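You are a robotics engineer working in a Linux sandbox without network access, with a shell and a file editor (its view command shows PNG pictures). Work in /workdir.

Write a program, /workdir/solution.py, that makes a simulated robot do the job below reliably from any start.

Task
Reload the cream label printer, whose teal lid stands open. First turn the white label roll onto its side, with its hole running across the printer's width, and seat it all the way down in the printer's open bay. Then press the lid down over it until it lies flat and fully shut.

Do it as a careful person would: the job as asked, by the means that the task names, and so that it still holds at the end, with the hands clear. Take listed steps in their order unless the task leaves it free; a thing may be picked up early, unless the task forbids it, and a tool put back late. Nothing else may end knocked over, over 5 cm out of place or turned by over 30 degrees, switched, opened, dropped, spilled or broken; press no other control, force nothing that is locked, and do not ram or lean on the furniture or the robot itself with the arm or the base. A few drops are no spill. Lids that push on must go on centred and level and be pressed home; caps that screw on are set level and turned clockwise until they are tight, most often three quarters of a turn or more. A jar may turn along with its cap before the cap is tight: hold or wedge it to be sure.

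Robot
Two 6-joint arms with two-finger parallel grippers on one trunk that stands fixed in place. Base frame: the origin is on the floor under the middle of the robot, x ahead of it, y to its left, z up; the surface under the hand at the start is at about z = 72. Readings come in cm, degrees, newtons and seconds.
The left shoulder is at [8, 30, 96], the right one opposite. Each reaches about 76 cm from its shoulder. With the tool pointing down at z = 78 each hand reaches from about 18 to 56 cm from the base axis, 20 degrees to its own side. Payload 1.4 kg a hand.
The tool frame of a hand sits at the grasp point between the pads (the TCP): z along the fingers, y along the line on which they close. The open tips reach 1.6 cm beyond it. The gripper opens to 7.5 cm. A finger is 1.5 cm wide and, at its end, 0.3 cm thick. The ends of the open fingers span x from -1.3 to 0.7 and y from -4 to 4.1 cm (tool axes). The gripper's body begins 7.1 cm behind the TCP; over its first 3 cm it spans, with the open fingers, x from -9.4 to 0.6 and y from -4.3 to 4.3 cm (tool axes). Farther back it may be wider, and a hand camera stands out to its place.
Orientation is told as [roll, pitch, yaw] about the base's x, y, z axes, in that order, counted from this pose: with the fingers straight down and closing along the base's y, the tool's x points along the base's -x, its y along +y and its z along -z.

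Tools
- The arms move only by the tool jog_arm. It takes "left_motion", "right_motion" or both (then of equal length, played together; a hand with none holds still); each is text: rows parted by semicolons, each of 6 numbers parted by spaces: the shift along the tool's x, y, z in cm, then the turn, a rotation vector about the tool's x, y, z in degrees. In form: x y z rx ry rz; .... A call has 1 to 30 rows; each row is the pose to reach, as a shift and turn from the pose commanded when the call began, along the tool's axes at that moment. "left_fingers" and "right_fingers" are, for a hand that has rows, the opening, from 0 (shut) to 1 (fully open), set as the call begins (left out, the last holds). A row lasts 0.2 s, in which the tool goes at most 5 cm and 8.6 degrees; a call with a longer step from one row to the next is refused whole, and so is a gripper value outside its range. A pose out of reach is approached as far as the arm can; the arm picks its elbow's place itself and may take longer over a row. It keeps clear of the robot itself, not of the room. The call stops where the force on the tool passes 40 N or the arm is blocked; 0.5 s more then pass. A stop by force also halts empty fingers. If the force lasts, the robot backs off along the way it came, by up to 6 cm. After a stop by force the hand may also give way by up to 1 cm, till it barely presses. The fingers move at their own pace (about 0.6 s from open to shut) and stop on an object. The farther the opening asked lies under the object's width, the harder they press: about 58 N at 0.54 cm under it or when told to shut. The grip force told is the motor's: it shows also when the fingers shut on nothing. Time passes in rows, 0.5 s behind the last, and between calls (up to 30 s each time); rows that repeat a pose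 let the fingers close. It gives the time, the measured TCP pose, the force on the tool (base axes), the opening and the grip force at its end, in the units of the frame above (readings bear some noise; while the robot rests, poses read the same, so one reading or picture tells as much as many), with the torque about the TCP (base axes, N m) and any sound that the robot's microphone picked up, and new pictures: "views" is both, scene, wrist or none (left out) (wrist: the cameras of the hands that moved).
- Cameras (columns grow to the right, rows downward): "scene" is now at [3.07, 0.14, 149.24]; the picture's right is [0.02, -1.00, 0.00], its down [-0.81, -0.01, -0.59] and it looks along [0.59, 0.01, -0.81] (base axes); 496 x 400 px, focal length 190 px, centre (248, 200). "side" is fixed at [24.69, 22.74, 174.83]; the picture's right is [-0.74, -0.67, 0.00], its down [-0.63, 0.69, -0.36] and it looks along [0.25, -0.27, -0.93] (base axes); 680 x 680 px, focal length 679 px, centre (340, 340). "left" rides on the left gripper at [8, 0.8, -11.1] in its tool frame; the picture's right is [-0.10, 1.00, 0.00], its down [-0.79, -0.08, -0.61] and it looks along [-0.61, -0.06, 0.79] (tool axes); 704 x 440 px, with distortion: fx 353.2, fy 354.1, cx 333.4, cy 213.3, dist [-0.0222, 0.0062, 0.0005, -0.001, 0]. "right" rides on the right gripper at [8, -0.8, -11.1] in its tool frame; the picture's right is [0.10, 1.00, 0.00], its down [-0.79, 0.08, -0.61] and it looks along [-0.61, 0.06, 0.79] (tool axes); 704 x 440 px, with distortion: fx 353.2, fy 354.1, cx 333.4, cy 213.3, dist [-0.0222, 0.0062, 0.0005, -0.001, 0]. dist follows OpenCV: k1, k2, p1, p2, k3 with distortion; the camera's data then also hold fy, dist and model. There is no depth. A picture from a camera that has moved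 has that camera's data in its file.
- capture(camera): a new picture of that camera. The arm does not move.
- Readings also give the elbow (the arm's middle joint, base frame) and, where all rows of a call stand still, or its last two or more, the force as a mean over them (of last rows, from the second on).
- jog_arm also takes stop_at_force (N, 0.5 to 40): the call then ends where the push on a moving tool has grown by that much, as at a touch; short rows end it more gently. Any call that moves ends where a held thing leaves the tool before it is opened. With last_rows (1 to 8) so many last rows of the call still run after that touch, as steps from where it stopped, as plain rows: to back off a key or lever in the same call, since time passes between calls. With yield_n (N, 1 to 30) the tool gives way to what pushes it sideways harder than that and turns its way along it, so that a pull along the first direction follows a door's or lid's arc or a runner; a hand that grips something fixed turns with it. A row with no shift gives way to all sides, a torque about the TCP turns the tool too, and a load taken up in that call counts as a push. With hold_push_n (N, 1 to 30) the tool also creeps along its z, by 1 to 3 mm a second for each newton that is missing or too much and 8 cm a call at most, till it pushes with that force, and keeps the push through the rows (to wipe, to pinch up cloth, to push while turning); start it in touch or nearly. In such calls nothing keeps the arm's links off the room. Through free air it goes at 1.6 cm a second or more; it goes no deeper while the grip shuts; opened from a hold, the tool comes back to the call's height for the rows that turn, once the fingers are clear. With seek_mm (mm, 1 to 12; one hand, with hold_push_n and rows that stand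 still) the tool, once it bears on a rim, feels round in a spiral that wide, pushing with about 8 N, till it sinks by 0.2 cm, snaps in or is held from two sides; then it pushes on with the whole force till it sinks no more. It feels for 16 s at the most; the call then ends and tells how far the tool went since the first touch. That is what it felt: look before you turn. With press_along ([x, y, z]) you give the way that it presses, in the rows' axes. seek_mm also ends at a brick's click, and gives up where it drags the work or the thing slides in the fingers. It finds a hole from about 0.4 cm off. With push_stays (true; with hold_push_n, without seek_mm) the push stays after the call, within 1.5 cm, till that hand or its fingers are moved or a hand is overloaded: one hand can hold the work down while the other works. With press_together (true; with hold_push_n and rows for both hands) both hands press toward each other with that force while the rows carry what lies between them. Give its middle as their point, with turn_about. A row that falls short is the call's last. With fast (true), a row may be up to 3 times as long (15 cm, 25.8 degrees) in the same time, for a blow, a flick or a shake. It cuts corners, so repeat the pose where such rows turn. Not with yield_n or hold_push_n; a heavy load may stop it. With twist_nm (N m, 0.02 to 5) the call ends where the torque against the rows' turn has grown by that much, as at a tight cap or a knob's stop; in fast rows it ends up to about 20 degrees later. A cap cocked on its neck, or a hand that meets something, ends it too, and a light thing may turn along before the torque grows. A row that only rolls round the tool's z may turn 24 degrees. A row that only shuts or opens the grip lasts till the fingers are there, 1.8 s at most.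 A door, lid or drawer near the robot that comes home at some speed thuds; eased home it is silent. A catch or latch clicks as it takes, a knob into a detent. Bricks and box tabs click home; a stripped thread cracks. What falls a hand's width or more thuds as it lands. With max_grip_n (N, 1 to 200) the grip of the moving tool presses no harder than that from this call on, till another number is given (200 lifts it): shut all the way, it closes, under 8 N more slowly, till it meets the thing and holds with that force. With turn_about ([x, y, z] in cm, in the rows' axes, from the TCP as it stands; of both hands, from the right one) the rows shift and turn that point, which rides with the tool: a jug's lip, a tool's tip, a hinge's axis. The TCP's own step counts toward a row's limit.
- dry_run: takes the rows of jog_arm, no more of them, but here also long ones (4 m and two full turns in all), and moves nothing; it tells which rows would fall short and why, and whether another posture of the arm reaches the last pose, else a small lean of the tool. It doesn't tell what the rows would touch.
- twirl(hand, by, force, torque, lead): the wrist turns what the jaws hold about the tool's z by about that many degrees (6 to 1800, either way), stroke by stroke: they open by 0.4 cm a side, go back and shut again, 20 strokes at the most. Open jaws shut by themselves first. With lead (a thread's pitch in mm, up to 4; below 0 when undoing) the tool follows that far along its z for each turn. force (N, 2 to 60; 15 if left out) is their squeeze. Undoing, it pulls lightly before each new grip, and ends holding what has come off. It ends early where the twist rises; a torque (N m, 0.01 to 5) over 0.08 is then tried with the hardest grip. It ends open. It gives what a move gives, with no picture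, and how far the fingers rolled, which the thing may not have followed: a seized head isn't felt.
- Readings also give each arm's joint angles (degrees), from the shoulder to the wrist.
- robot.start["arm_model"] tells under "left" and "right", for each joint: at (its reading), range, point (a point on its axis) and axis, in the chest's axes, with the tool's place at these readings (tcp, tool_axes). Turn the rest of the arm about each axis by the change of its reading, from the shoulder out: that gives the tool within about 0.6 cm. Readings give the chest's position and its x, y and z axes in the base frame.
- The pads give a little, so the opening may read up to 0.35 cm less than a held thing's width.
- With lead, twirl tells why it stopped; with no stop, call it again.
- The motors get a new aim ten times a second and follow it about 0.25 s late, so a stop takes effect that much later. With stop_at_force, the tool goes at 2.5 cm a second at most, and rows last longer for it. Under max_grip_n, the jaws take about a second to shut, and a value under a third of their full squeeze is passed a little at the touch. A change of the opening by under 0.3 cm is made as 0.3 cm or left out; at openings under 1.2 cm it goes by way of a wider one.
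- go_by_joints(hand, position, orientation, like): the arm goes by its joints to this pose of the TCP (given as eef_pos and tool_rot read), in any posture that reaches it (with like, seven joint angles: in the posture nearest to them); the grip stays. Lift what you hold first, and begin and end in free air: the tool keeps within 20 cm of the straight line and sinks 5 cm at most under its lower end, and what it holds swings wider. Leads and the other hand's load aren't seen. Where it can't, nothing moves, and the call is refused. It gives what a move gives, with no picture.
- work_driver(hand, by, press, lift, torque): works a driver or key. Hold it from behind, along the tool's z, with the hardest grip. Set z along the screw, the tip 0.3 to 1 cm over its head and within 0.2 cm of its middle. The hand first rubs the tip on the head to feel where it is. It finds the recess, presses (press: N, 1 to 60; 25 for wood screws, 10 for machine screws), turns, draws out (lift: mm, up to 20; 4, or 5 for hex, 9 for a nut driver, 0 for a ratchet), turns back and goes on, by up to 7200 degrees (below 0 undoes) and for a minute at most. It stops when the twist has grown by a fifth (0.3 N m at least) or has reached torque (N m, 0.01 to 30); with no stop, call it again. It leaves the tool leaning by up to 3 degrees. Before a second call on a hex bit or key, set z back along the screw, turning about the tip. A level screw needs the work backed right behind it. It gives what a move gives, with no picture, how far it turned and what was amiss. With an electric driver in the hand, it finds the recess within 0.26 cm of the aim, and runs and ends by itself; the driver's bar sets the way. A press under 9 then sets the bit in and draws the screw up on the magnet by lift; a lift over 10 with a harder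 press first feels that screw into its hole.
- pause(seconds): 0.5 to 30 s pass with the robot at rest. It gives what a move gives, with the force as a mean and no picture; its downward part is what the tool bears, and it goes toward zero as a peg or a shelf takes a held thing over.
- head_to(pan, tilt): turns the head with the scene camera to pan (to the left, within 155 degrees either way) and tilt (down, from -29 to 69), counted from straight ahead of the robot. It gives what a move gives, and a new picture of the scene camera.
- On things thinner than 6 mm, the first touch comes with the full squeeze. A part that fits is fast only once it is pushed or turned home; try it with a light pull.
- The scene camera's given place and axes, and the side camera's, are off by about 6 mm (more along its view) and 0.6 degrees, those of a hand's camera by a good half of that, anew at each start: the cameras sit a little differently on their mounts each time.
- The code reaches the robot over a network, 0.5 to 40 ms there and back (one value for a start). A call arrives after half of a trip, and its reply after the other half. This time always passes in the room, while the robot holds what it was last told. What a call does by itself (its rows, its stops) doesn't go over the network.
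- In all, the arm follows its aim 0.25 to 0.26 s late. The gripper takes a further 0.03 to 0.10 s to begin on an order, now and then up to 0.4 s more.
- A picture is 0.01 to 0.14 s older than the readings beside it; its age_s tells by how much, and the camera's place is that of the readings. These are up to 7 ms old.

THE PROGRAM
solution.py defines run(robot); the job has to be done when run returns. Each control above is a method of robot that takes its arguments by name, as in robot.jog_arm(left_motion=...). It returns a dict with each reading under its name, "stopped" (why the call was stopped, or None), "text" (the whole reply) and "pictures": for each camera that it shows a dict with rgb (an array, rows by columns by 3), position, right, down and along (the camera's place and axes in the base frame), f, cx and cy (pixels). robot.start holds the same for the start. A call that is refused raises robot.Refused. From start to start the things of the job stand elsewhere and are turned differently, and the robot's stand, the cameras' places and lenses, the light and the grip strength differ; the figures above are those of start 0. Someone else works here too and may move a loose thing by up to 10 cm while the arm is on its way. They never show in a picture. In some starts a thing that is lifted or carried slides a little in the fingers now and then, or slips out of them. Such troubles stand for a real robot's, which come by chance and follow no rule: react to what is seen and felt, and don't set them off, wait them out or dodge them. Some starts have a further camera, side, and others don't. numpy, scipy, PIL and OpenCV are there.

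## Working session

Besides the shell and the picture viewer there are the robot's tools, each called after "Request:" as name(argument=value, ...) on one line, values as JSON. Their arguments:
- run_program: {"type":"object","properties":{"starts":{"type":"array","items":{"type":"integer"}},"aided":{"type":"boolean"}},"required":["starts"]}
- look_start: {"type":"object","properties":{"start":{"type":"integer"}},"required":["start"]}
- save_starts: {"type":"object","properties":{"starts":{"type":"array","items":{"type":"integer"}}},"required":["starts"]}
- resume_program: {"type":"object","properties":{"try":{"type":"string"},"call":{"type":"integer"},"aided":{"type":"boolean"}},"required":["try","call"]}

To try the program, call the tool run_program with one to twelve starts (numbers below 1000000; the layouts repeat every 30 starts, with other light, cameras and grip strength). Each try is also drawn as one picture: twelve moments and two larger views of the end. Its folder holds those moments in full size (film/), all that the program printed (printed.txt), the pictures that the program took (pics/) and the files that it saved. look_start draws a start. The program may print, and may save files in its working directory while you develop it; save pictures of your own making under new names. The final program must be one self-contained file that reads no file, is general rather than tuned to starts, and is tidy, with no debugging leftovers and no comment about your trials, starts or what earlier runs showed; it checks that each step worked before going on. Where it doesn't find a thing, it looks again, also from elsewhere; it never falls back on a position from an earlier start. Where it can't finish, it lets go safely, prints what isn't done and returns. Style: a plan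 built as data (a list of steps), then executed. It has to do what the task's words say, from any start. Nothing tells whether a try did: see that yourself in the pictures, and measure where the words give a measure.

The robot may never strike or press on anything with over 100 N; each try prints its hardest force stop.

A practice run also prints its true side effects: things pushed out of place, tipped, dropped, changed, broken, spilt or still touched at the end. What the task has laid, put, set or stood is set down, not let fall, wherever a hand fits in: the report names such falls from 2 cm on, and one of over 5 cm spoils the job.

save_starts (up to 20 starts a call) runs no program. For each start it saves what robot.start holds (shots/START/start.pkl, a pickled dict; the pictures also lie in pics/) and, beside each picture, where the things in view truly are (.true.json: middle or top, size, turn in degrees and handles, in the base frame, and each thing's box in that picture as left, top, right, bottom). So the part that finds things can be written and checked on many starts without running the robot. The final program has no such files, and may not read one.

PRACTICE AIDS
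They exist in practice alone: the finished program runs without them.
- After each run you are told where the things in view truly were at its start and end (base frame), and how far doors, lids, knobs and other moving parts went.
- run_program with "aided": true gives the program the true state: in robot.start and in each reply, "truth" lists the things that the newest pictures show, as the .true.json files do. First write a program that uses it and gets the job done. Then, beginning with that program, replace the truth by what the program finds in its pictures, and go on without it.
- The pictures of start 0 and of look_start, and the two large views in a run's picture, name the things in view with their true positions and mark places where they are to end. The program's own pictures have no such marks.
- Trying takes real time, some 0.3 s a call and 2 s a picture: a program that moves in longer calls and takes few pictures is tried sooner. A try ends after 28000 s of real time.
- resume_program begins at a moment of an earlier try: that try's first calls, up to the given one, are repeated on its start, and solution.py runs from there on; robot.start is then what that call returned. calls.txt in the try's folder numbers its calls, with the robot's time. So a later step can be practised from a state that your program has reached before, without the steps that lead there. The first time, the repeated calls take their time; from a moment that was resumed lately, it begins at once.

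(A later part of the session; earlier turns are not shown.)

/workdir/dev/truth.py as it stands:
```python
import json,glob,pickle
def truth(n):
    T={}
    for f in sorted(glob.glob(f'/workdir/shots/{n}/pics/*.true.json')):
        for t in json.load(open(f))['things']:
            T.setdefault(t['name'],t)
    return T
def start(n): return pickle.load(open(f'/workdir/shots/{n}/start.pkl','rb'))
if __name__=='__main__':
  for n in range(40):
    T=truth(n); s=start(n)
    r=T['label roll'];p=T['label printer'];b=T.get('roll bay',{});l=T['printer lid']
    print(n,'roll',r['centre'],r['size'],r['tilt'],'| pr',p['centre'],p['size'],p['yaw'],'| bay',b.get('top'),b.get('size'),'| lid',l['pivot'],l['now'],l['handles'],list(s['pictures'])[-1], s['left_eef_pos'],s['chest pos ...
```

View /workdir/dev/m.png

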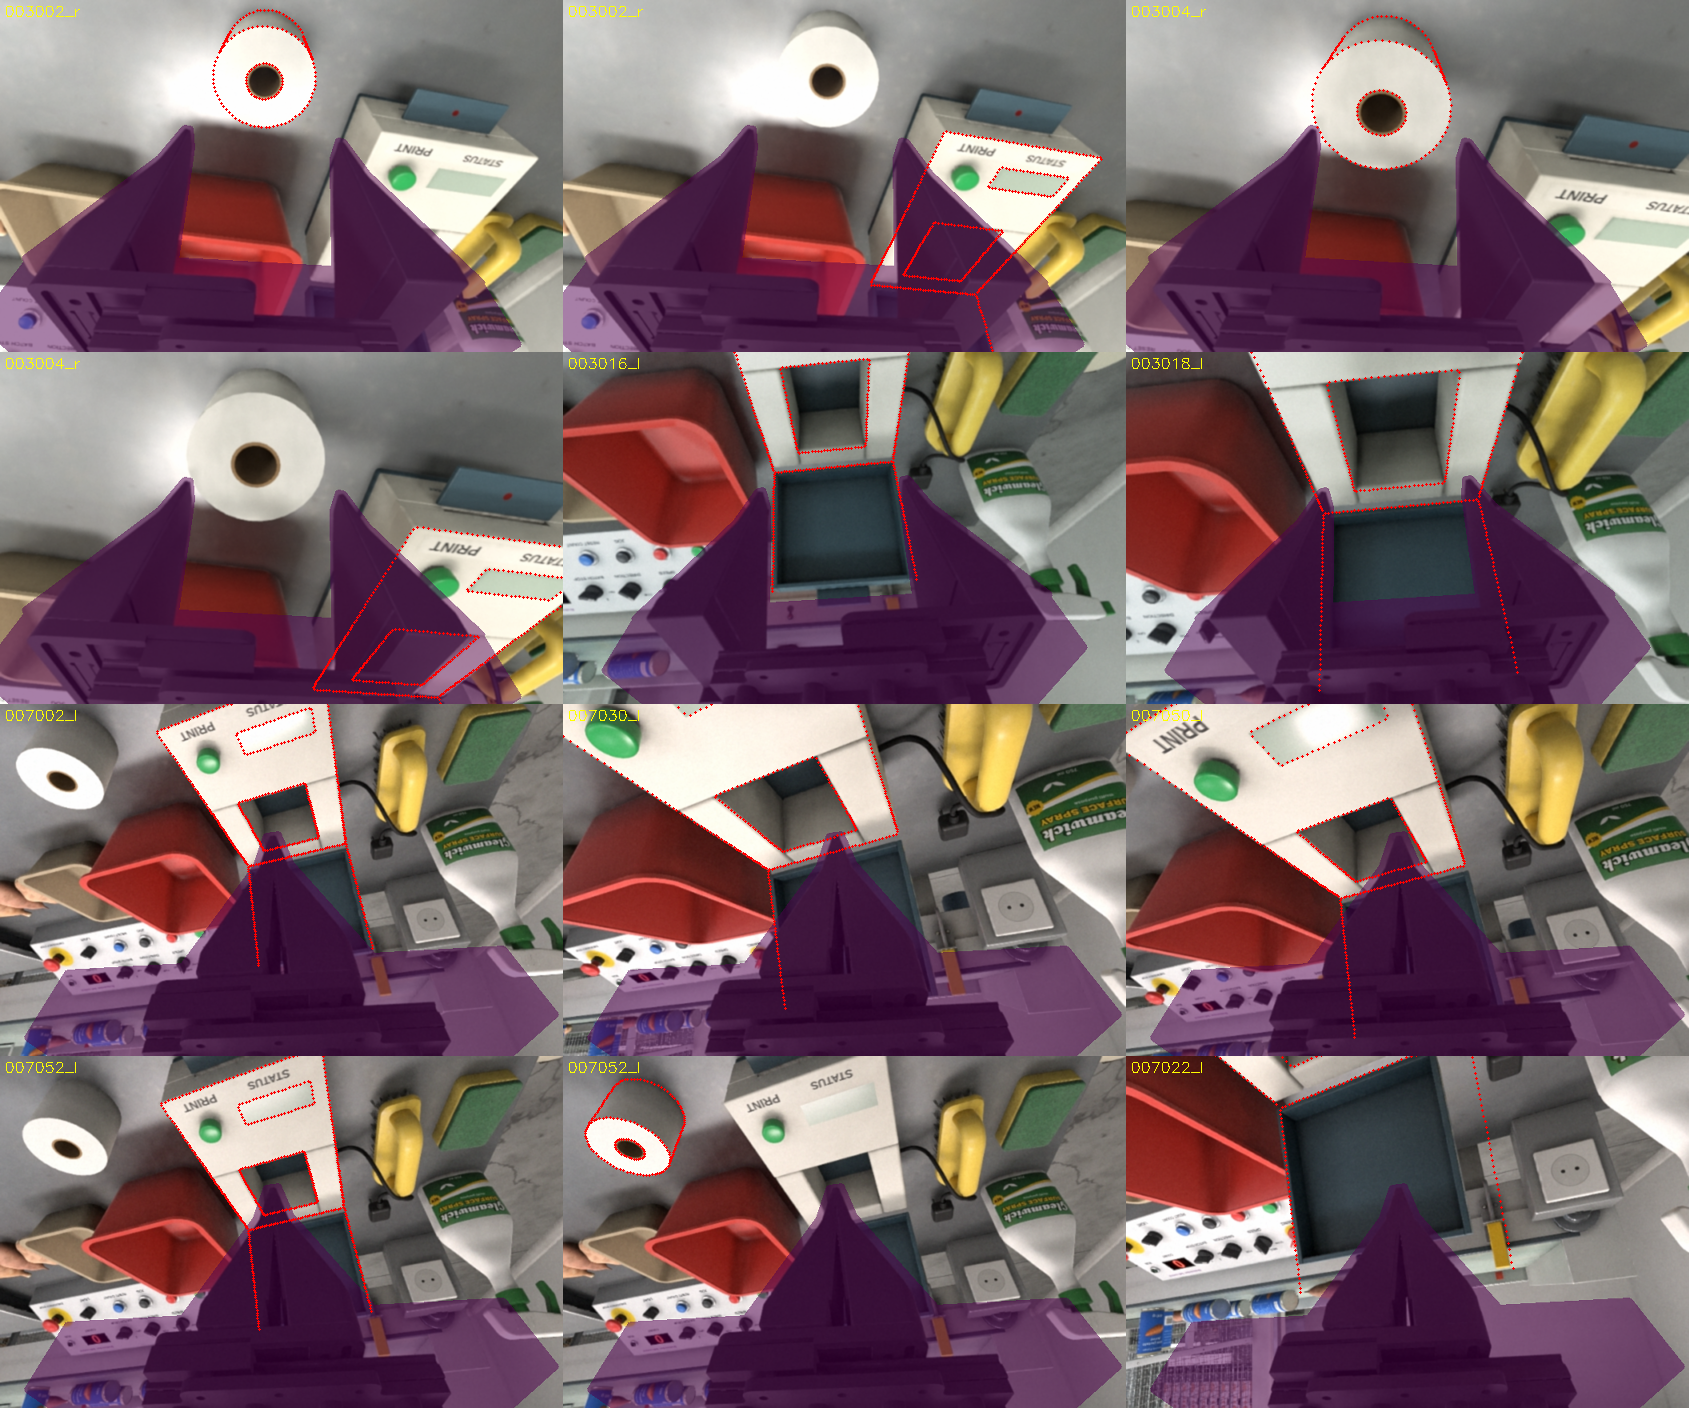

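```bash
cd /workdir; ls; ls src dev runs; wc -l src/* dev/*.py; cat src/a_head.py src/b_view.py
```

```text
dev
pics
runs
shots
solution.py
src
start0
dev:
V.py
a.py
cam.py
e1.py
e2.py
e3.py
kin.py
lib0.py
m.png
mont.py
show.py
truth.py

runs:
003_start0
004_start0
005_start0
006_start0
007_start3
008_start3

src:
a_head.py
b_view.py
c_shapes.py
d_find.py
   89 src/a_head.py
  130 src/b_view.py
   84 src/c_shapes.py
  110 src/d_find.py
   13 dev/V.py
   28 dev/a.py
   18 dev/cam.py
   20 dev/e1.py
   10 dev/e2.py
   26 dev/e3.py
   32 dev/kin.py
   49 dev/lib0.py
   17 dev/mont.py
   12 dev/show.py
   13 dev/truth.py
  651 total
"""Reload the label printer: lay the roll on its side, seat it in the bay, press the lid shut.

The roll is wider than the grippers open, so the right hand takes it by its wall (one finger in
the core) and lays it down. The left hand then takes it by its two end faces, lowers it into the
bay and shuts the lid. Things are found by fitting their known shapes to edges in the pictures.
Units: cm, degrees, newtons. Poses are 4 x 4 matrices in the base frame.
"""
import cv2
import numpy as np
from scipy.spatial.transform import Rotation

TABLE_Z = 72.0
ROLL_RADIUS, ROLL_LENGTH, CORE_RADIUS, HOLE_RADIUS = 4.0, 7.2, 1.42, 1.25

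# The printer's frame: origin on the table under its middle, x toward its back, z up.
DECK_Z, DECK_FRONT, DECK_BACK, DECK_SIDE = 8.5, -10.0, 13.0, 7.5
BAY_FRONT, BAY_BACK, BAY_SIDE, BAY_FLOOR = 0.5, 10.5, 4.0, 1.2
BUTTON = np.array([-6.2, -4.2, 9.7])
HINGE = np.array([13.2, 0.0, 8.6])
LID_LENGTH, LID_DEPTH, LID_OPEN = 15.0, 3.0, 100.0

FULL_OPENING = 7.5
FINGERTIP = np.array([0.2, 0.0, 1.6])  # middle of the tips, in the tool frame

X, Y, Z = np.eye(3)


# ---------------------------------------------------------------- geometry

def unit(v):
    return v / np.maximum(np.linalg.norm(v, axis=-1, keepdims=True), 1e-9)


def turn(vector):
    """Rotation matrix of a rotation vector in degrees."""
    return Rotation.from_rotvec(np.asarray(vector, float), degrees=True).as_matrix()


def turn_between(a, b):
    """Rotation vector (degrees, base axes) that takes the axes of pose a to those of pose b."""
    return Rotation.from_matrix(b[:3, :3] @ a[:3, :3].T).as_rotvec(degrees=True)


def frame(position, axes=np.eye(3)):
    pose = np.eye(4)
    pose[:3, :3], pose[:3, 3] = axes, position
    return pose


def place(pose, points):
    return np.asarray(points, float) @ pose[:3, :3].T + pose[:3, 3]


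def relative(pose, points):
    """Base-frame points in the frame of the pose."""
    return (np.asarray(points, float) - pose[:3, 3]) @ pose[:3, :3]


def shifted(pose, offset):
    return frame(pose[:3, 3] + offset, pose[:3, :3])


def nudged(pose, step):
    """The pose shifted by step[:3] and turned about its own origin by step[3:] (base axes)."""
    return frame(pose[:3, 3] + step[:3], turn(step[3:]) @ pose[:3, :3])


def difference(a, b):
    """The step by which nudged takes pose a to pose b."""
    return np.r_[b[:3, 3] - a[:3, 3], turn_between(a, b)]


def tool_axes(roll=0.0, pitch=0.0, yaw=0.0):
    """The tool's axes for an orientation as the robot tells it."""
    return Rotation.from_euler("xyz", [roll, pitch, yaw], degrees=True).as_matrix() @ np.diag([-1.0, 1, -1])


def tool_at(point, axes, own_point=FINGERTIP):
    """The tool pose that brings a point of the tool to a place."""
    return frame(point - axes @ own_point, axes)


def heading(v):
    return np.degrees(np.arctan2(v[1], v[0]))


def angle_between(a, b):
    return np.degrees(np.arccos(np.clip(unit(a) @ unit(b), -1, 1)))


# ---------------------------------------------------------------- pictures and edge fitting

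class View:
    """One picture with its camera. Pixels marked in `blocked` are not used."""

    def __init__(self, picture, pose=None):
        self.rgb = cv2.GaussianBlur(picture["rgb"].astype(np.float32), (0, 0), 0.7)
        self.gray = self.rgb.mean(axis=2)
        self.pose = camera_pose(picture) if pose is None else pose
        self.focal = np.array([picture["f"], picture.get("fy", picture["f"])])
        self.centre = np.array([picture["cx"], picture["cy"]]) - 0.5
        self.dist = np.asarray(picture.get("dist", np.zeros(5)), float)
        self.blocked = np.zeros(self.gray.shape, np.uint8)

    @property
    def eye(self):
        return self.pose[:3, 3]

    def project(self, points):
        """Pixels of base-frame points; those behind or far beside the camera land off the picture."""
        local = relative(self.pose, points)
        depth = np.maximum(local[..., 2], 0.5)
        x, y = np.clip(local[..., 0] / depth, -2.5, 2.5), np.clip(local[..., 1] / depth, -2.5, 2.5)
        k1, k2, p1, p2, k3 = self.dist
        r2 = x * x + y * y
        radial = 1 + r2 * (k1 + r2 * (k2 + r2 * k3))
        bent = np.stack([x * radial + 2 * p1 * x * y + p2 * (r2 + 2 * x * x),
                         y * radial + 2 * p2 * x * y + p1 * (r2 + 2 * y * y)], axis=-1)
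        return bent * self.focal + self.centre

    def lookup(self, image, pixels):
        """Nearest pixel values, and whether each pixel is in the picture and not blocked."""
        rows, columns = self.gray.shape
        u, v = np.rint(pixels[..., 0]).astype(int), np.rint(pixels[..., 1]).astype(int)
        inside = (u >= 2) & (u < columns - 2) & (v >= 2) & (v < rows - 2)
        u, v = u * inside, v * inside
        return image[v, u], inside & (self.blocked[v, u] == 0)

    def block(self, points, margin=3):
        """Marks the convex body with these corners as standing in the way."""
        hull = cv2.convexHull(np.rint(self.project(points)).astype(np.int32))
        cv2.fillConvexPoly(self.blocked, hull, 1)
        cv2.polylines(self.blocked, [hull], True, 1, 2 * margin)


def camera_pose(picture):
    axes = np.column_stack([picture["right"], picture["down"], picture["along"]])
    return frame(picture["position"], Rotation.from_matrix(axes).as_matrix())


def edge(a, b, brighter=None, spacing=0.35):
    """Rows of (point, direction, brighter side) along a straight edge; no side if it isn't known."""
    a, b = np.asarray(a, float), np.asarray(b, float)
    count = max(2, int(np.linalg.norm(b - a) / spacing))
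    points = a + ((np.arange(count) + 0.5) / count)[:, None] * (b - a)
    side = np.zeros(3) if brighter is None else np.asarray(brighter, float)
    return np.hstack([points, np.tile(np.r_[unit(b - a), side], (count, 1))])


def arc(radius, z, angles, brighter=0):
    """The same along a circle about the z axis; brighter is +1 for outside and -1 for inside."""
    out = np.column_stack([np.cos(angles), np.sin(angles), 0 * angles])
    return np.hstack([radius * out + z * Z, np.cross(Z, out), brighter * out])


def projected_edges(view, pose, edges):
    """Points, pixels, picture normals and the expected sign of the slope along those normals."""
    points = place(pose, edges[:, :3])
    pixels = view.project(points)
    along = unit(view.project(points + 0.05 * edges[:, 3:6] @ pose[:3, :3].T) - pixels)
    normals = np.column_stack([-along[:, 1], along[:, 0]])
    toward = view.project(points + 0.05 * edges[:, 6:] @ pose[:3, :3].T) - pixels
    return points, pixels, normals, np.sign((toward * normals).sum(axis=1))


def edge_offsets(view, pixels, normals, signs, reach):
    """How far along each normal the best brightness step lies, and a weight (0 if there is none)."""
    steps = np.arange(-reach - 2, reach + 2.1, 0.5)
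    line = pixels[:, None] + steps[None, :, None] * normals[:, None]
    along = np.column_stack([normals[:, 1], -normals[:, 0]])[:, None]
    profile = 0
    for aside in (-1.5, 0, 1.5):
        grid = (line + aside * along).astype(np.float32)
        profile = profile + cv2.remap(view.gray, grid[..., 0], grid[..., 1], cv2.INTER_LINEAR) / 3
    usable = view.lookup(view.gray, line)[1]
    slope = (profile[:, 4:] - profile[:, :-4]) / 2
    slope = np.where(signs[:, None] == 0, np.abs(slope), slope * signs[:, None])
    left, middle, right = slope[:, :-2], slope[:, 1:-1], slope[:, 2:]
    peak = (middle > left) & (middle >= right) & (middle > 1.2) & usable[:, :-6] & usable[:, 6:]
    steps = steps[3:-3]
    merit = np.where(peak, np.sqrt(np.abs(middle)) * np.exp(-0.5 * (steps / reach) ** 2), 0)
    rows, best = np.arange(len(pixels)), merit.argmax(axis=1)
    left, middle, right = left[rows, best], middle[rows, best], right[rows, best]
    fine = 0.25 * (right - left) / np.maximum(2 * middle - left - right, 1e-3)
    weight = np.where(peak[rows, best], np.minimum(middle / 6, 1), 0)
    return steps[best] + np.clip(fine, -0.25, 0.25), weight


def fit_edges(view, outline, pose, slack, reaches=(8, 5, 3, 2, 2), expected=None):
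    """Aligns a shape with the picture.

    outline(eye) gives the shape's edges as seen from a point in its own frame; slack tells how
    far (cm, degrees; base axes) the pose may lie from the expected one. Returns the pose, the
    share of the edge points in view that lie on an edge of the picture, and their number.
    """
    expected = pose if expected is None else expected
    stiffness = 1 / np.asarray(slack, float) ** 2
    share, seen = 0.0, 0
    for reach in reaches:
        edges = outline(relative(pose, view.eye))
        points, pixels, normals, signs = projected_edges(view, pose, edges)
        keep = view.lookup(view.gray, pixels)[1]
        seen = int(keep.sum())
        if seen < 8:
            return pose, 0.0, seen
        points, pixels, normals, signs = points[keep], pixels[keep], normals[keep], signs[keep]
        offsets, weights = edge_offsets(view, pixels, normals, signs, reach)
        slide = np.column_stack([((view.project(points + 0.01 * axis) - pixels) * normals).sum(axis=1)
                                 for axis in (X, Y, Z)]) / 0.01
        jacobian = np.hstack([slide, np.radians(np.cross(points - pose[:3, 3], slide))])
        pull, step = difference(pose, expected), np.zeros(6)
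        for scale in np.geomspace(reach, max(0.5, reach / 5), 5):
            w = weights / (1 + ((offsets - jacobian @ step) / scale) ** 2) ** 2
            step = np.linalg.solve((jacobian.T * w) @ jacobian + np.diag(stiffness),
                                   (jacobian.T * w) @ offsets + stiffness * pull)
        pose = nudged(pose, step)
        share = float(np.mean((weights > 0.25) & (np.abs(offsets - jacobian @ step) < 1.0)))
    return pose, share, seen
```

```bash
cd /workdir; cat src/c_shapes.py src/d_find.py; cat dev/V.py dev/kin.py dev/lib0.py
```

```text
# ---------------------------------------------------------------- shapes

def finger_edges(opening):
    """The outline of both fingers as the hand's camera sees it, in the tool frame."""
    edges = []
    for side in (-1, 1):
        def corner(x, out, z):
            return [x, side * (opening / 2 + out), z]
        back = [corner(0.5, 0.33, 1.55), corner(0.5, 0.77, -1.05), corner(0.5, 2.0, -4.0)]
        pad = [corner(0.4, 0, 1.42), corner(-0.55, 0, 1.42), corner(-1.72, 0, 0), corner(-3.3, 0, -2.45)]
        edges += [edge(a, b, side * Y, 0.15) for a, b in zip(back, back[1:])]
        edges += [edge(a, b, -side * Y, 0.15) for a, b in zip(pad, pad[1:])]
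        edges.append(edge(corner(0.5, 0.05, 1.52), corner(0.5, 0.25, 1.6), Z, 0.06))
    return np.vstack(edges)


def gripper_bodies(opening):
    """Convex parts that cover the fingers and the gripper's body, in the tool frame."""
    bodies = [[[x, y, z] for x in (-9.4, 0.7) for y in (-6.5, 6.5) for z in (-6.1, -8)]]
    levels = [(1.6, -0.6, 0.33), (-1.05, -2.5, 0.8), (-6.2, -5.9, 3.0)]  # z, far edge, thickness
    for side in (-1, 1):
        for pair in zip(levels, levels[1:]):
            bodies.append([[x, side * (opening / 2 + out), z]
                           for z, far, thick in pair for x in (0.55, far) for out in (0, thick)])
    return bodies


def roll_edges(eye, count=72):
    """The roll's visible edges; its frame has the origin in its middle and z along its hole."""
    half, bearing = ROLL_LENGTH / 2, np.arctan2(eye[1], eye[0])
    limb = np.arccos(min(ROLL_RADIUS / np.hypot(eye[0], eye[1]), 1))
    around = np.linspace(-np.pi, np.pi, count, endpoint=False)
    edges = []
    for end in (-1, 1):
        face_shows = end * eye[2] > half
        angles = around if face_shows else around[np.abs(around) < limb]
        edges.append(arc(ROLL_RADIUS, end * half, bearing + angles))
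        if end * eye[2] - half > 0.3 * np.linalg.norm(eye):
            edges.append(arc(CORE_RADIUS, end * half, around[::2], brighter=1))
    for angle in (bearing - limb, bearing + limb):
        out = ROLL_RADIUS * np.array([np.cos(angle), np.sin(angle), 0])
        edges.append(edge(out - half * Z, out + half * Z, spacing=2 * np.pi * ROLL_RADIUS / count))
    return np.vstack(edges)


def roll_body(count=24):
    around = np.linspace(0, 2 * np.pi, count, endpoint=False)
    return np.vstack([arc(ROLL_RADIUS, z, around)[:, :3] for z in (-ROLL_LENGTH / 2, ROLL_LENGTH / 2)])


def lid_frame(angle):
    """The lid in the printer's frame: x from its hinge to its free edge, z out of its top."""
    return frame(HINGE, turn(angle * Y) @ np.diag([-1.0, -1, 1]))


def moved_edges(pose, edges):
    axes = pose[:3, :3].T
    return np.hstack([place(pose, edges[:, :3]), edges[:, 3:6] @ axes, edges[:, 6:] @ axes])


def deck_edges():
    """Edges of the printer's front deck, which the lid never covers."""
    z, back = DECK_Z, -2.5
    edges = [edge([DECK_FRONT, -DECK_SIDE, z], [DECK_FRONT, DECK_SIDE, z], X)]
    edges += [edge([DECK_FRONT, s * DECK_SIDE, z], [back, s * DECK_SIDE, z], -s * Y) for s in (-1, 1)]
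    display = [[-7.4, -0.9, z], [-5.0, -0.9, z], [-5.0, 6.1, z], [-7.4, 6.1, z]]
    edges += [edge(display[i], display[(i + 1) % 4], out) for i, out in enumerate((-Y, X, Y, -X))]
    return np.vstack(edges)


def printer_edges(eye):
    """The visible edges of the printer with its lid open."""
    z = DECK_Z
    edges = [deck_edges(), edge([BAY_FRONT, -BAY_SIDE, z], [BAY_FRONT, BAY_SIDE, z], -X),
             edge([BAY_BACK, -BAY_SIDE, z], [BAY_BACK, BAY_SIDE, z], X)]
    for s in (-1, 1):
        edges.append(edge([-2.5, s * DECK_SIDE, z], [DECK_BACK, s * DECK_SIDE, z], -s * Y))
        edges.append(edge([BAY_FRONT, s * BAY_SIDE, z], [BAY_BACK, s * BAY_SIDE, z], s * Y))
    rim = [edge([0, -DECK_SIDE, 0], [0, DECK_SIDE, 0], -X)]
    rim += [edge([0, s * DECK_SIDE, 0], [LID_LENGTH, s * DECK_SIDE, 0], s * Y)
            for s in (-1, 1) if -s * eye[1] < DECK_SIDE]
    return np.vstack(edges + [moved_edges(lid_frame(LID_OPEN), np.vstack(rim))])


# ---------------------------------------------------------------- finding things

def slope_field(view, distance):
    """Brightness slopes, squashed to below 1 and blurred to a third of a cm at that distance."""
    sigma = max(0.33 * view.focal[0] / distance, 0.8)
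    smooth = cv2.GaussianBlur(np.log(view.gray + 30), (0, 0), sigma)
    slopes = np.dstack(np.gradient(smooth)[::-1]) * sigma
    return slopes / (np.linalg.norm(slopes, axis=2, keepdims=True) + 0.025)


def edge_match(view, slopes, pose, edges, offsets):
    """How well the edges lie on those of the picture, for each shift of the pose (0 to 1)."""
    points, _, normals, signs = projected_edges(view, pose, edges)
    found, usable = view.lookup(slopes, view.project(points + offsets[:, None]))
    across = (found * normals).sum(axis=2)
    along = np.abs(found[..., 0] * normals[:, 1] - found[..., 1] * normals[:, 0])
    match = np.clip(np.where(signs == 0, np.abs(across), across * signs) - along, 0, 1)
    return np.where(usable, match, 0.2).mean(axis=1)


def grid(half_x, half_y, step):
    xs, ys = (np.arange(-(half // step), half // step + 1) * step for half in (half_x, half_y))
    return np.array([[x, y, 0.0] for x in xs for y in ys])


def on_plane(view, pixel, z):
    ray = view.pose[:3, :3] @ np.r_[(np.asarray(pixel) - view.centre) / view.focal, 1]
    return view.eye + ray * (z - view.eye[2]) / min(ray[2], -0.05)


def find_printer(view):
    """Tries each green spot as the print button. Returns the printer's pose or None."""
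    red, green, blue = np.moveaxis(view.rgb, 2, 0)
    spots = (green - np.maximum(red, blue) > 0.15 * green + 4) & (view.blocked == 0)
    _, _, stats, middles = cv2.connectedComponentsWithStats(spots.astype(np.uint8))
    best, best_match, slopes = None, 0.38, None
    for area, middle in zip(stats[1:, cv2.CC_STAT_AREA], middles[1:]):
        button = on_plane(view, middle, TABLE_Z + BUTTON[2])
        distance = np.linalg.norm(button - view.eye)
        size = np.sqrt(area) * distance / view.focal[0]
        if not (0.8 < size < 3.5 and 15 < button[0] < 70 and abs(button[1]) < 50):
            continue
        slopes = slope_field(view, distance) if slopes is None else slopes
        for yaw in range(-60, 61, 3):
            axes = turn(yaw * Z)
            pose, offsets = frame(button - axes @ BUTTON, axes), grid(0.8, 0.8, 0.4)
            match = edge_match(view, slopes, pose, printer_edges(relative(pose, view.eye))[::2], offsets)
            if match.max() > best_match:
                best, best_match = shifted(pose, offsets[match.argmax()]), match.max()
    return best


def resting_roll(x, y, yaw=None):
    """The pose of a roll on the table: upright, or lying with its hole in that direction."""
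    if yaw is None:
        return frame([x, y, TABLE_Z + ROLL_LENGTH / 2])
    return frame([x, y, TABLE_Z + ROLL_RADIUS], turn(yaw * Z) @ turn(90 * Y))


def is_upright(roll):
    return abs(roll[2, 2]) > 0.7


def roll_surface(roll, eye):
    """Points of the roll's paper that face both the light above and the eye."""
    around = np.linspace(0, 2 * np.pi, 18, endpoint=False)
    if is_upright(roll):
        top = np.sign(roll[2, 2]) * ROLL_LENGTH / 2
        return place(roll, np.vstack([arc(r, top, around[::2])[:, :3] for r in (2.3, 3.2)]))
    points = place(roll, np.vstack([arc(ROLL_RADIUS, z, around)[:, :3] for z in (-2.5, 0, 2.5)]))
    normals = unit(np.cross(np.cross(roll[:3, 2], points - roll[:3, 3]), roll[:3, 2]))
    return points[(normals[:, 2] > 0.45) & ((normals * unit(eye - points)).sum(axis=1) > 0.4)]


def paleness(view):
    """How much each pixel looks like white paper (0 to 1)."""
    tint = view.rgb / (view.gray[..., None] + 10)
    free = view.blocked == 0
    colour = np.linalg.norm(tint - np.median(tint[free], axis=0), axis=2)
    light = view.gray / min(np.percentile(view.gray[free], 99), 235)
    return np.clip((light - 0.4) / 0.25, 0, 1) * np.clip((0.32 - colour) / 0.1, 0, 1)


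def paper_match(view, pale, roll, offsets):
    """How pale the roll's surface is in the picture, for each shift of its pose."""
    found, usable = view.lookup(pale, view.project(roll_surface(roll, view.eye) + offsets[:, None]))
    return (found * usable).sum(axis=1) / np.maximum(usable.sum(axis=1), 0.6 * usable.shape[1] + 1)


def search_roll(view, middle, half_size, yaws=(None, *range(0, 180, 12))):
    """Places on the table round `middle` that look like the roll, as (match, pose), best first."""
    distance = np.linalg.norm(np.r_[middle[:2], TABLE_Z + ROLL_RADIUS] - view.eye)
    slopes, pale = slope_field(view, distance), paleness(view)
    offsets, found = grid(3.1, 3.1, 0.5), []
    for tile in grid(half_size[0] + 3, half_size[1] + 3, 6.5):
        for yaw in yaws:
            roll = resting_roll(middle[0] + tile[0], middle[1] + tile[1], yaw)
            paper = paper_match(view, pale, roll, offsets)
            likely = paper > 0.7
            if likely.any():
                edges = roll_edges(relative(roll, view.eye), 36)
                match = edge_match(view, slopes, roll, edges, offsets[likely]) * paper[likely]
                found.append((match.max(), shifted(roll, offsets[likely][match.argmax()])))
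    distinct = []
    for match, roll in sorted(found, key=lambda item: -item[0])[:60]:
        if all(np.linalg.norm(roll[:3, 3] - other[:3, 3]) > 3 for _, other in distinct):
            distinct.append((match, roll))
    return distinct

import sys,os; sys.path.insert(0,'/workdir/dev')
from truth import *; from mont import mont; from cam import load,pic
for f in sorted(os.listdir('/workdir/src')):
    if f[0] in 'abcd': exec(compile(open('/workdir/src/'+f).read(),f,'exec'))
def draw(v,items,box=None,sc=1.0):
    im=v.rgb[...,::-1].clip(0,255).astype(np.uint8).copy(); im[v.blocked>0]=im[v.blocked>0]//2+np.array([40,0,40],np.uint8)
    x0,y0,x1,y1=box or (0,0,im.shape[1],im.shape[0])
    im=cv2.resize(im[y0:y1,x0:x1],None,fx=sc,fy=sc,interpolation=cv2.INTER_CUBIC)
    for P,out,col in items:
        E=out(relative(P,v.eye))
        for u in v.project(place(P,E[:,:3])): cv2.circle(im,(int((u[0]-x0+.5)*sc),int((u[1]-y0+.5)*sc)),1,col,-1)
    return im
def txt(im,t): cv2.putText(im,t,(4,16),0,.5,(0,255,255),1); return im
import numpy as np
from scipy.spatial.transform import Rotation as Rot
R0=np.diag([-1.,1,-1])
def rv(v): return Rot.from_rotvec(np.radians(v)).as_matrix()
def from_rpy(r): return Rot.from_euler('xyz',r,degrees=True).as_matrix()@R0
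def to_rpy(R): return Rot.from_matrix(R@R0).as_euler('xyz',degrees=True)
class Kin:
    def __init__(s,start,hand):
        m=start['arm_model'][hand]; c=np.array(start['chest position'])
        s.idx=[0,1,3,4,5,6]
        s.at=np.array(m['at'])[s.idx]; s.rng=np.array(m['range'])[s.idx]
        s.pt=np.array(m['point'])[s.idx]+c; s.ax=np.array(m['axis'])[s.idx]; s.ax/=np.linalg.norm(s.ax,axis=1)[:,None]
        s.p0=np.array(m['tcp'])+c; s.R0=Rot.from_matrix(np.array(m['tool_axes']).T).as_matrix()
    def fk(s,q,full=False):
        R=np.eye(3);t=np.zeros(3);P=[];A=[]
        for i in range(6):
            P.append(R@s.pt[i]+t);A.append(R@s.ax[i])
            Ri=rv(s.ax[i]*(q[i]-s.at[i]))
            t=R@(s.pt[i]-Ri@s.pt[i])+t;R=R@Ri
        if full: return R@s.p0+t,R@s.R0,np.array(P),np.array(A)
        return R@s.p0+t,R@s.R0
    def ik(s,p,R,q=None,it=60):
        q=np.array(s.at if q is None else q,float)
        for _ in range(it):
            pc,Rc,P,A=s.fk(q,True)
            e=np.r_[p-pc,15*Rot.from_matrix(R@Rc.T).as_rotvec()]
            if np.linalg.norm(e)<0.01: break
            J=np.vstack([np.cross(A,pc-P).T,15*A.T])
            d=np.degrees(np.linalg.solve(J.T@J+0.5*np.eye(6),J.T@e))
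            d*=min(1,20/np.abs(d).max())
            q=np.clip(q+d,s.rng[:,0],s.rng[:,1])
        return q,np.linalg.norm(e)
import pickle
class Bot:
    def __init__(s,robot):
        s.robot=robot; s.last=robot.start; s.truth=None; s.log=[]
        s.kin={h:Kin(robot.start,h) for h in('left','right')} if 'arm_model' in robot.start else None
        s.cmd={h:s.pose(h) for h in('left','right')}
        s.note(robot.start)
    def note(s,r):
        if 'left_eef_pos' in r: s.last=r
        if r.get('truth'): s.truth={t['name']:t for t in r['truth']}
        return r
    def pose(s,h): return np.array(s.last[h+'_eef_pos']),from_rpy(s.last[h+'_tool_rot'])
    def say(s,h,tag=''):
        r=s.last;p,R=s.cmd[h]
        print(f"{tag:6s} cmd",np.round(p,1),'at',r[h+'_eef_pos'],r[h+'_tool_rot'],'F',r[h+'_ft_force'],'w',r[h+'_gripper_width'],r['stopped'] or '',{k:v for k,v in r.items() if k not in s.robot.start and 'mean' not in k and 'allow' not in k})
    def path(s,h,poses,fingers=None,**kw):
        for i in range(0,len(poses),30):
            p0,R0_=s.cmd[h]; rows=[]
            for p,R in poses[i:i+30]:
                rows.append(' '.join('%.3f'%v for v in np.r_[R0_.T@(p-p0),Rot.from_matrix(R0_.T@R).as_rotvec(degrees=True)]))
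            a={h+'_motion':';'.join(rows),**kw}
            if fingers is not None: a[h+'_fingers']=fingers
            r=s.note(s.robot.jog_arm(**a))
            s.cmd[h]=poses[i:i+30][-1]
            if r['stopped']:
                s.cmd[h]=s.pose(h); break
        return r
    def line(s,a,b,lin=3,ang=7):
        (p0,Ra),(p1,Rb)=a,b; p1=np.array(p1,float)
        w=Rot.from_matrix(Ra.T@Rb).as_rotvec(degrees=True)
        n=max(1,int(np.ceil(max(np.linalg.norm(p1-p0)/lin,np.linalg.norm(w)/ang))))
        return [(p0+(p1-p0)*k/n,Ra@rv(w*k/n)) for k in range(1,n+1)]
    def move(s,h,p,R=None,lin=3,ang=7,hold=0,**kw):
        R=s.cmd[h][1] if R is None else R
        L=s.line(s.cmd[h],(p,R),lin,ang)
        return s.path(h,L+L[-1:]*hold,**kw)
    def grip(s,h,f,n=4,**kw): return s.path(h,[s.cmd[h]]*n,fingers=f,**kw)
    def go(s,h,p,R,**kw):
        r=s.note(s.robot.go_by_joints(hand=h,position=list(map(float,p)),orientation=list(map(float,to_rpy(R))),**kw)); s.cmd[h]=(np.array(p,float),R); return r
    def settle(s,h,p,R,n=4,tol=0.06,gain=1.0,verbose=True):
        for i in range(n):
            pm,Rm=s.pose(h); e=np.array(p)-pm; w=Rot.from_matrix(R@Rm.T).as_rotvec(degrees=True)
            if verbose: print('   err',np.round(e,2),np.round(w,1))
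            if np.linalg.norm(e)<tol and np.linalg.norm(w)<0.4: break
            s.move(h,s.cmd[h][0]+gain*e,rv(gain*w)@s.cmd[h][1])
    def cap(s,c):
        r=s.note(s.robot.capture(camera=c)); return r['pictures'][c]
    def roll(s):
        s.cap('side'); t=s.truth.get('label roll'); print('   ROLL',{k:v for k,v in t.items() if k not in('name','box')} if t else None); return t
```

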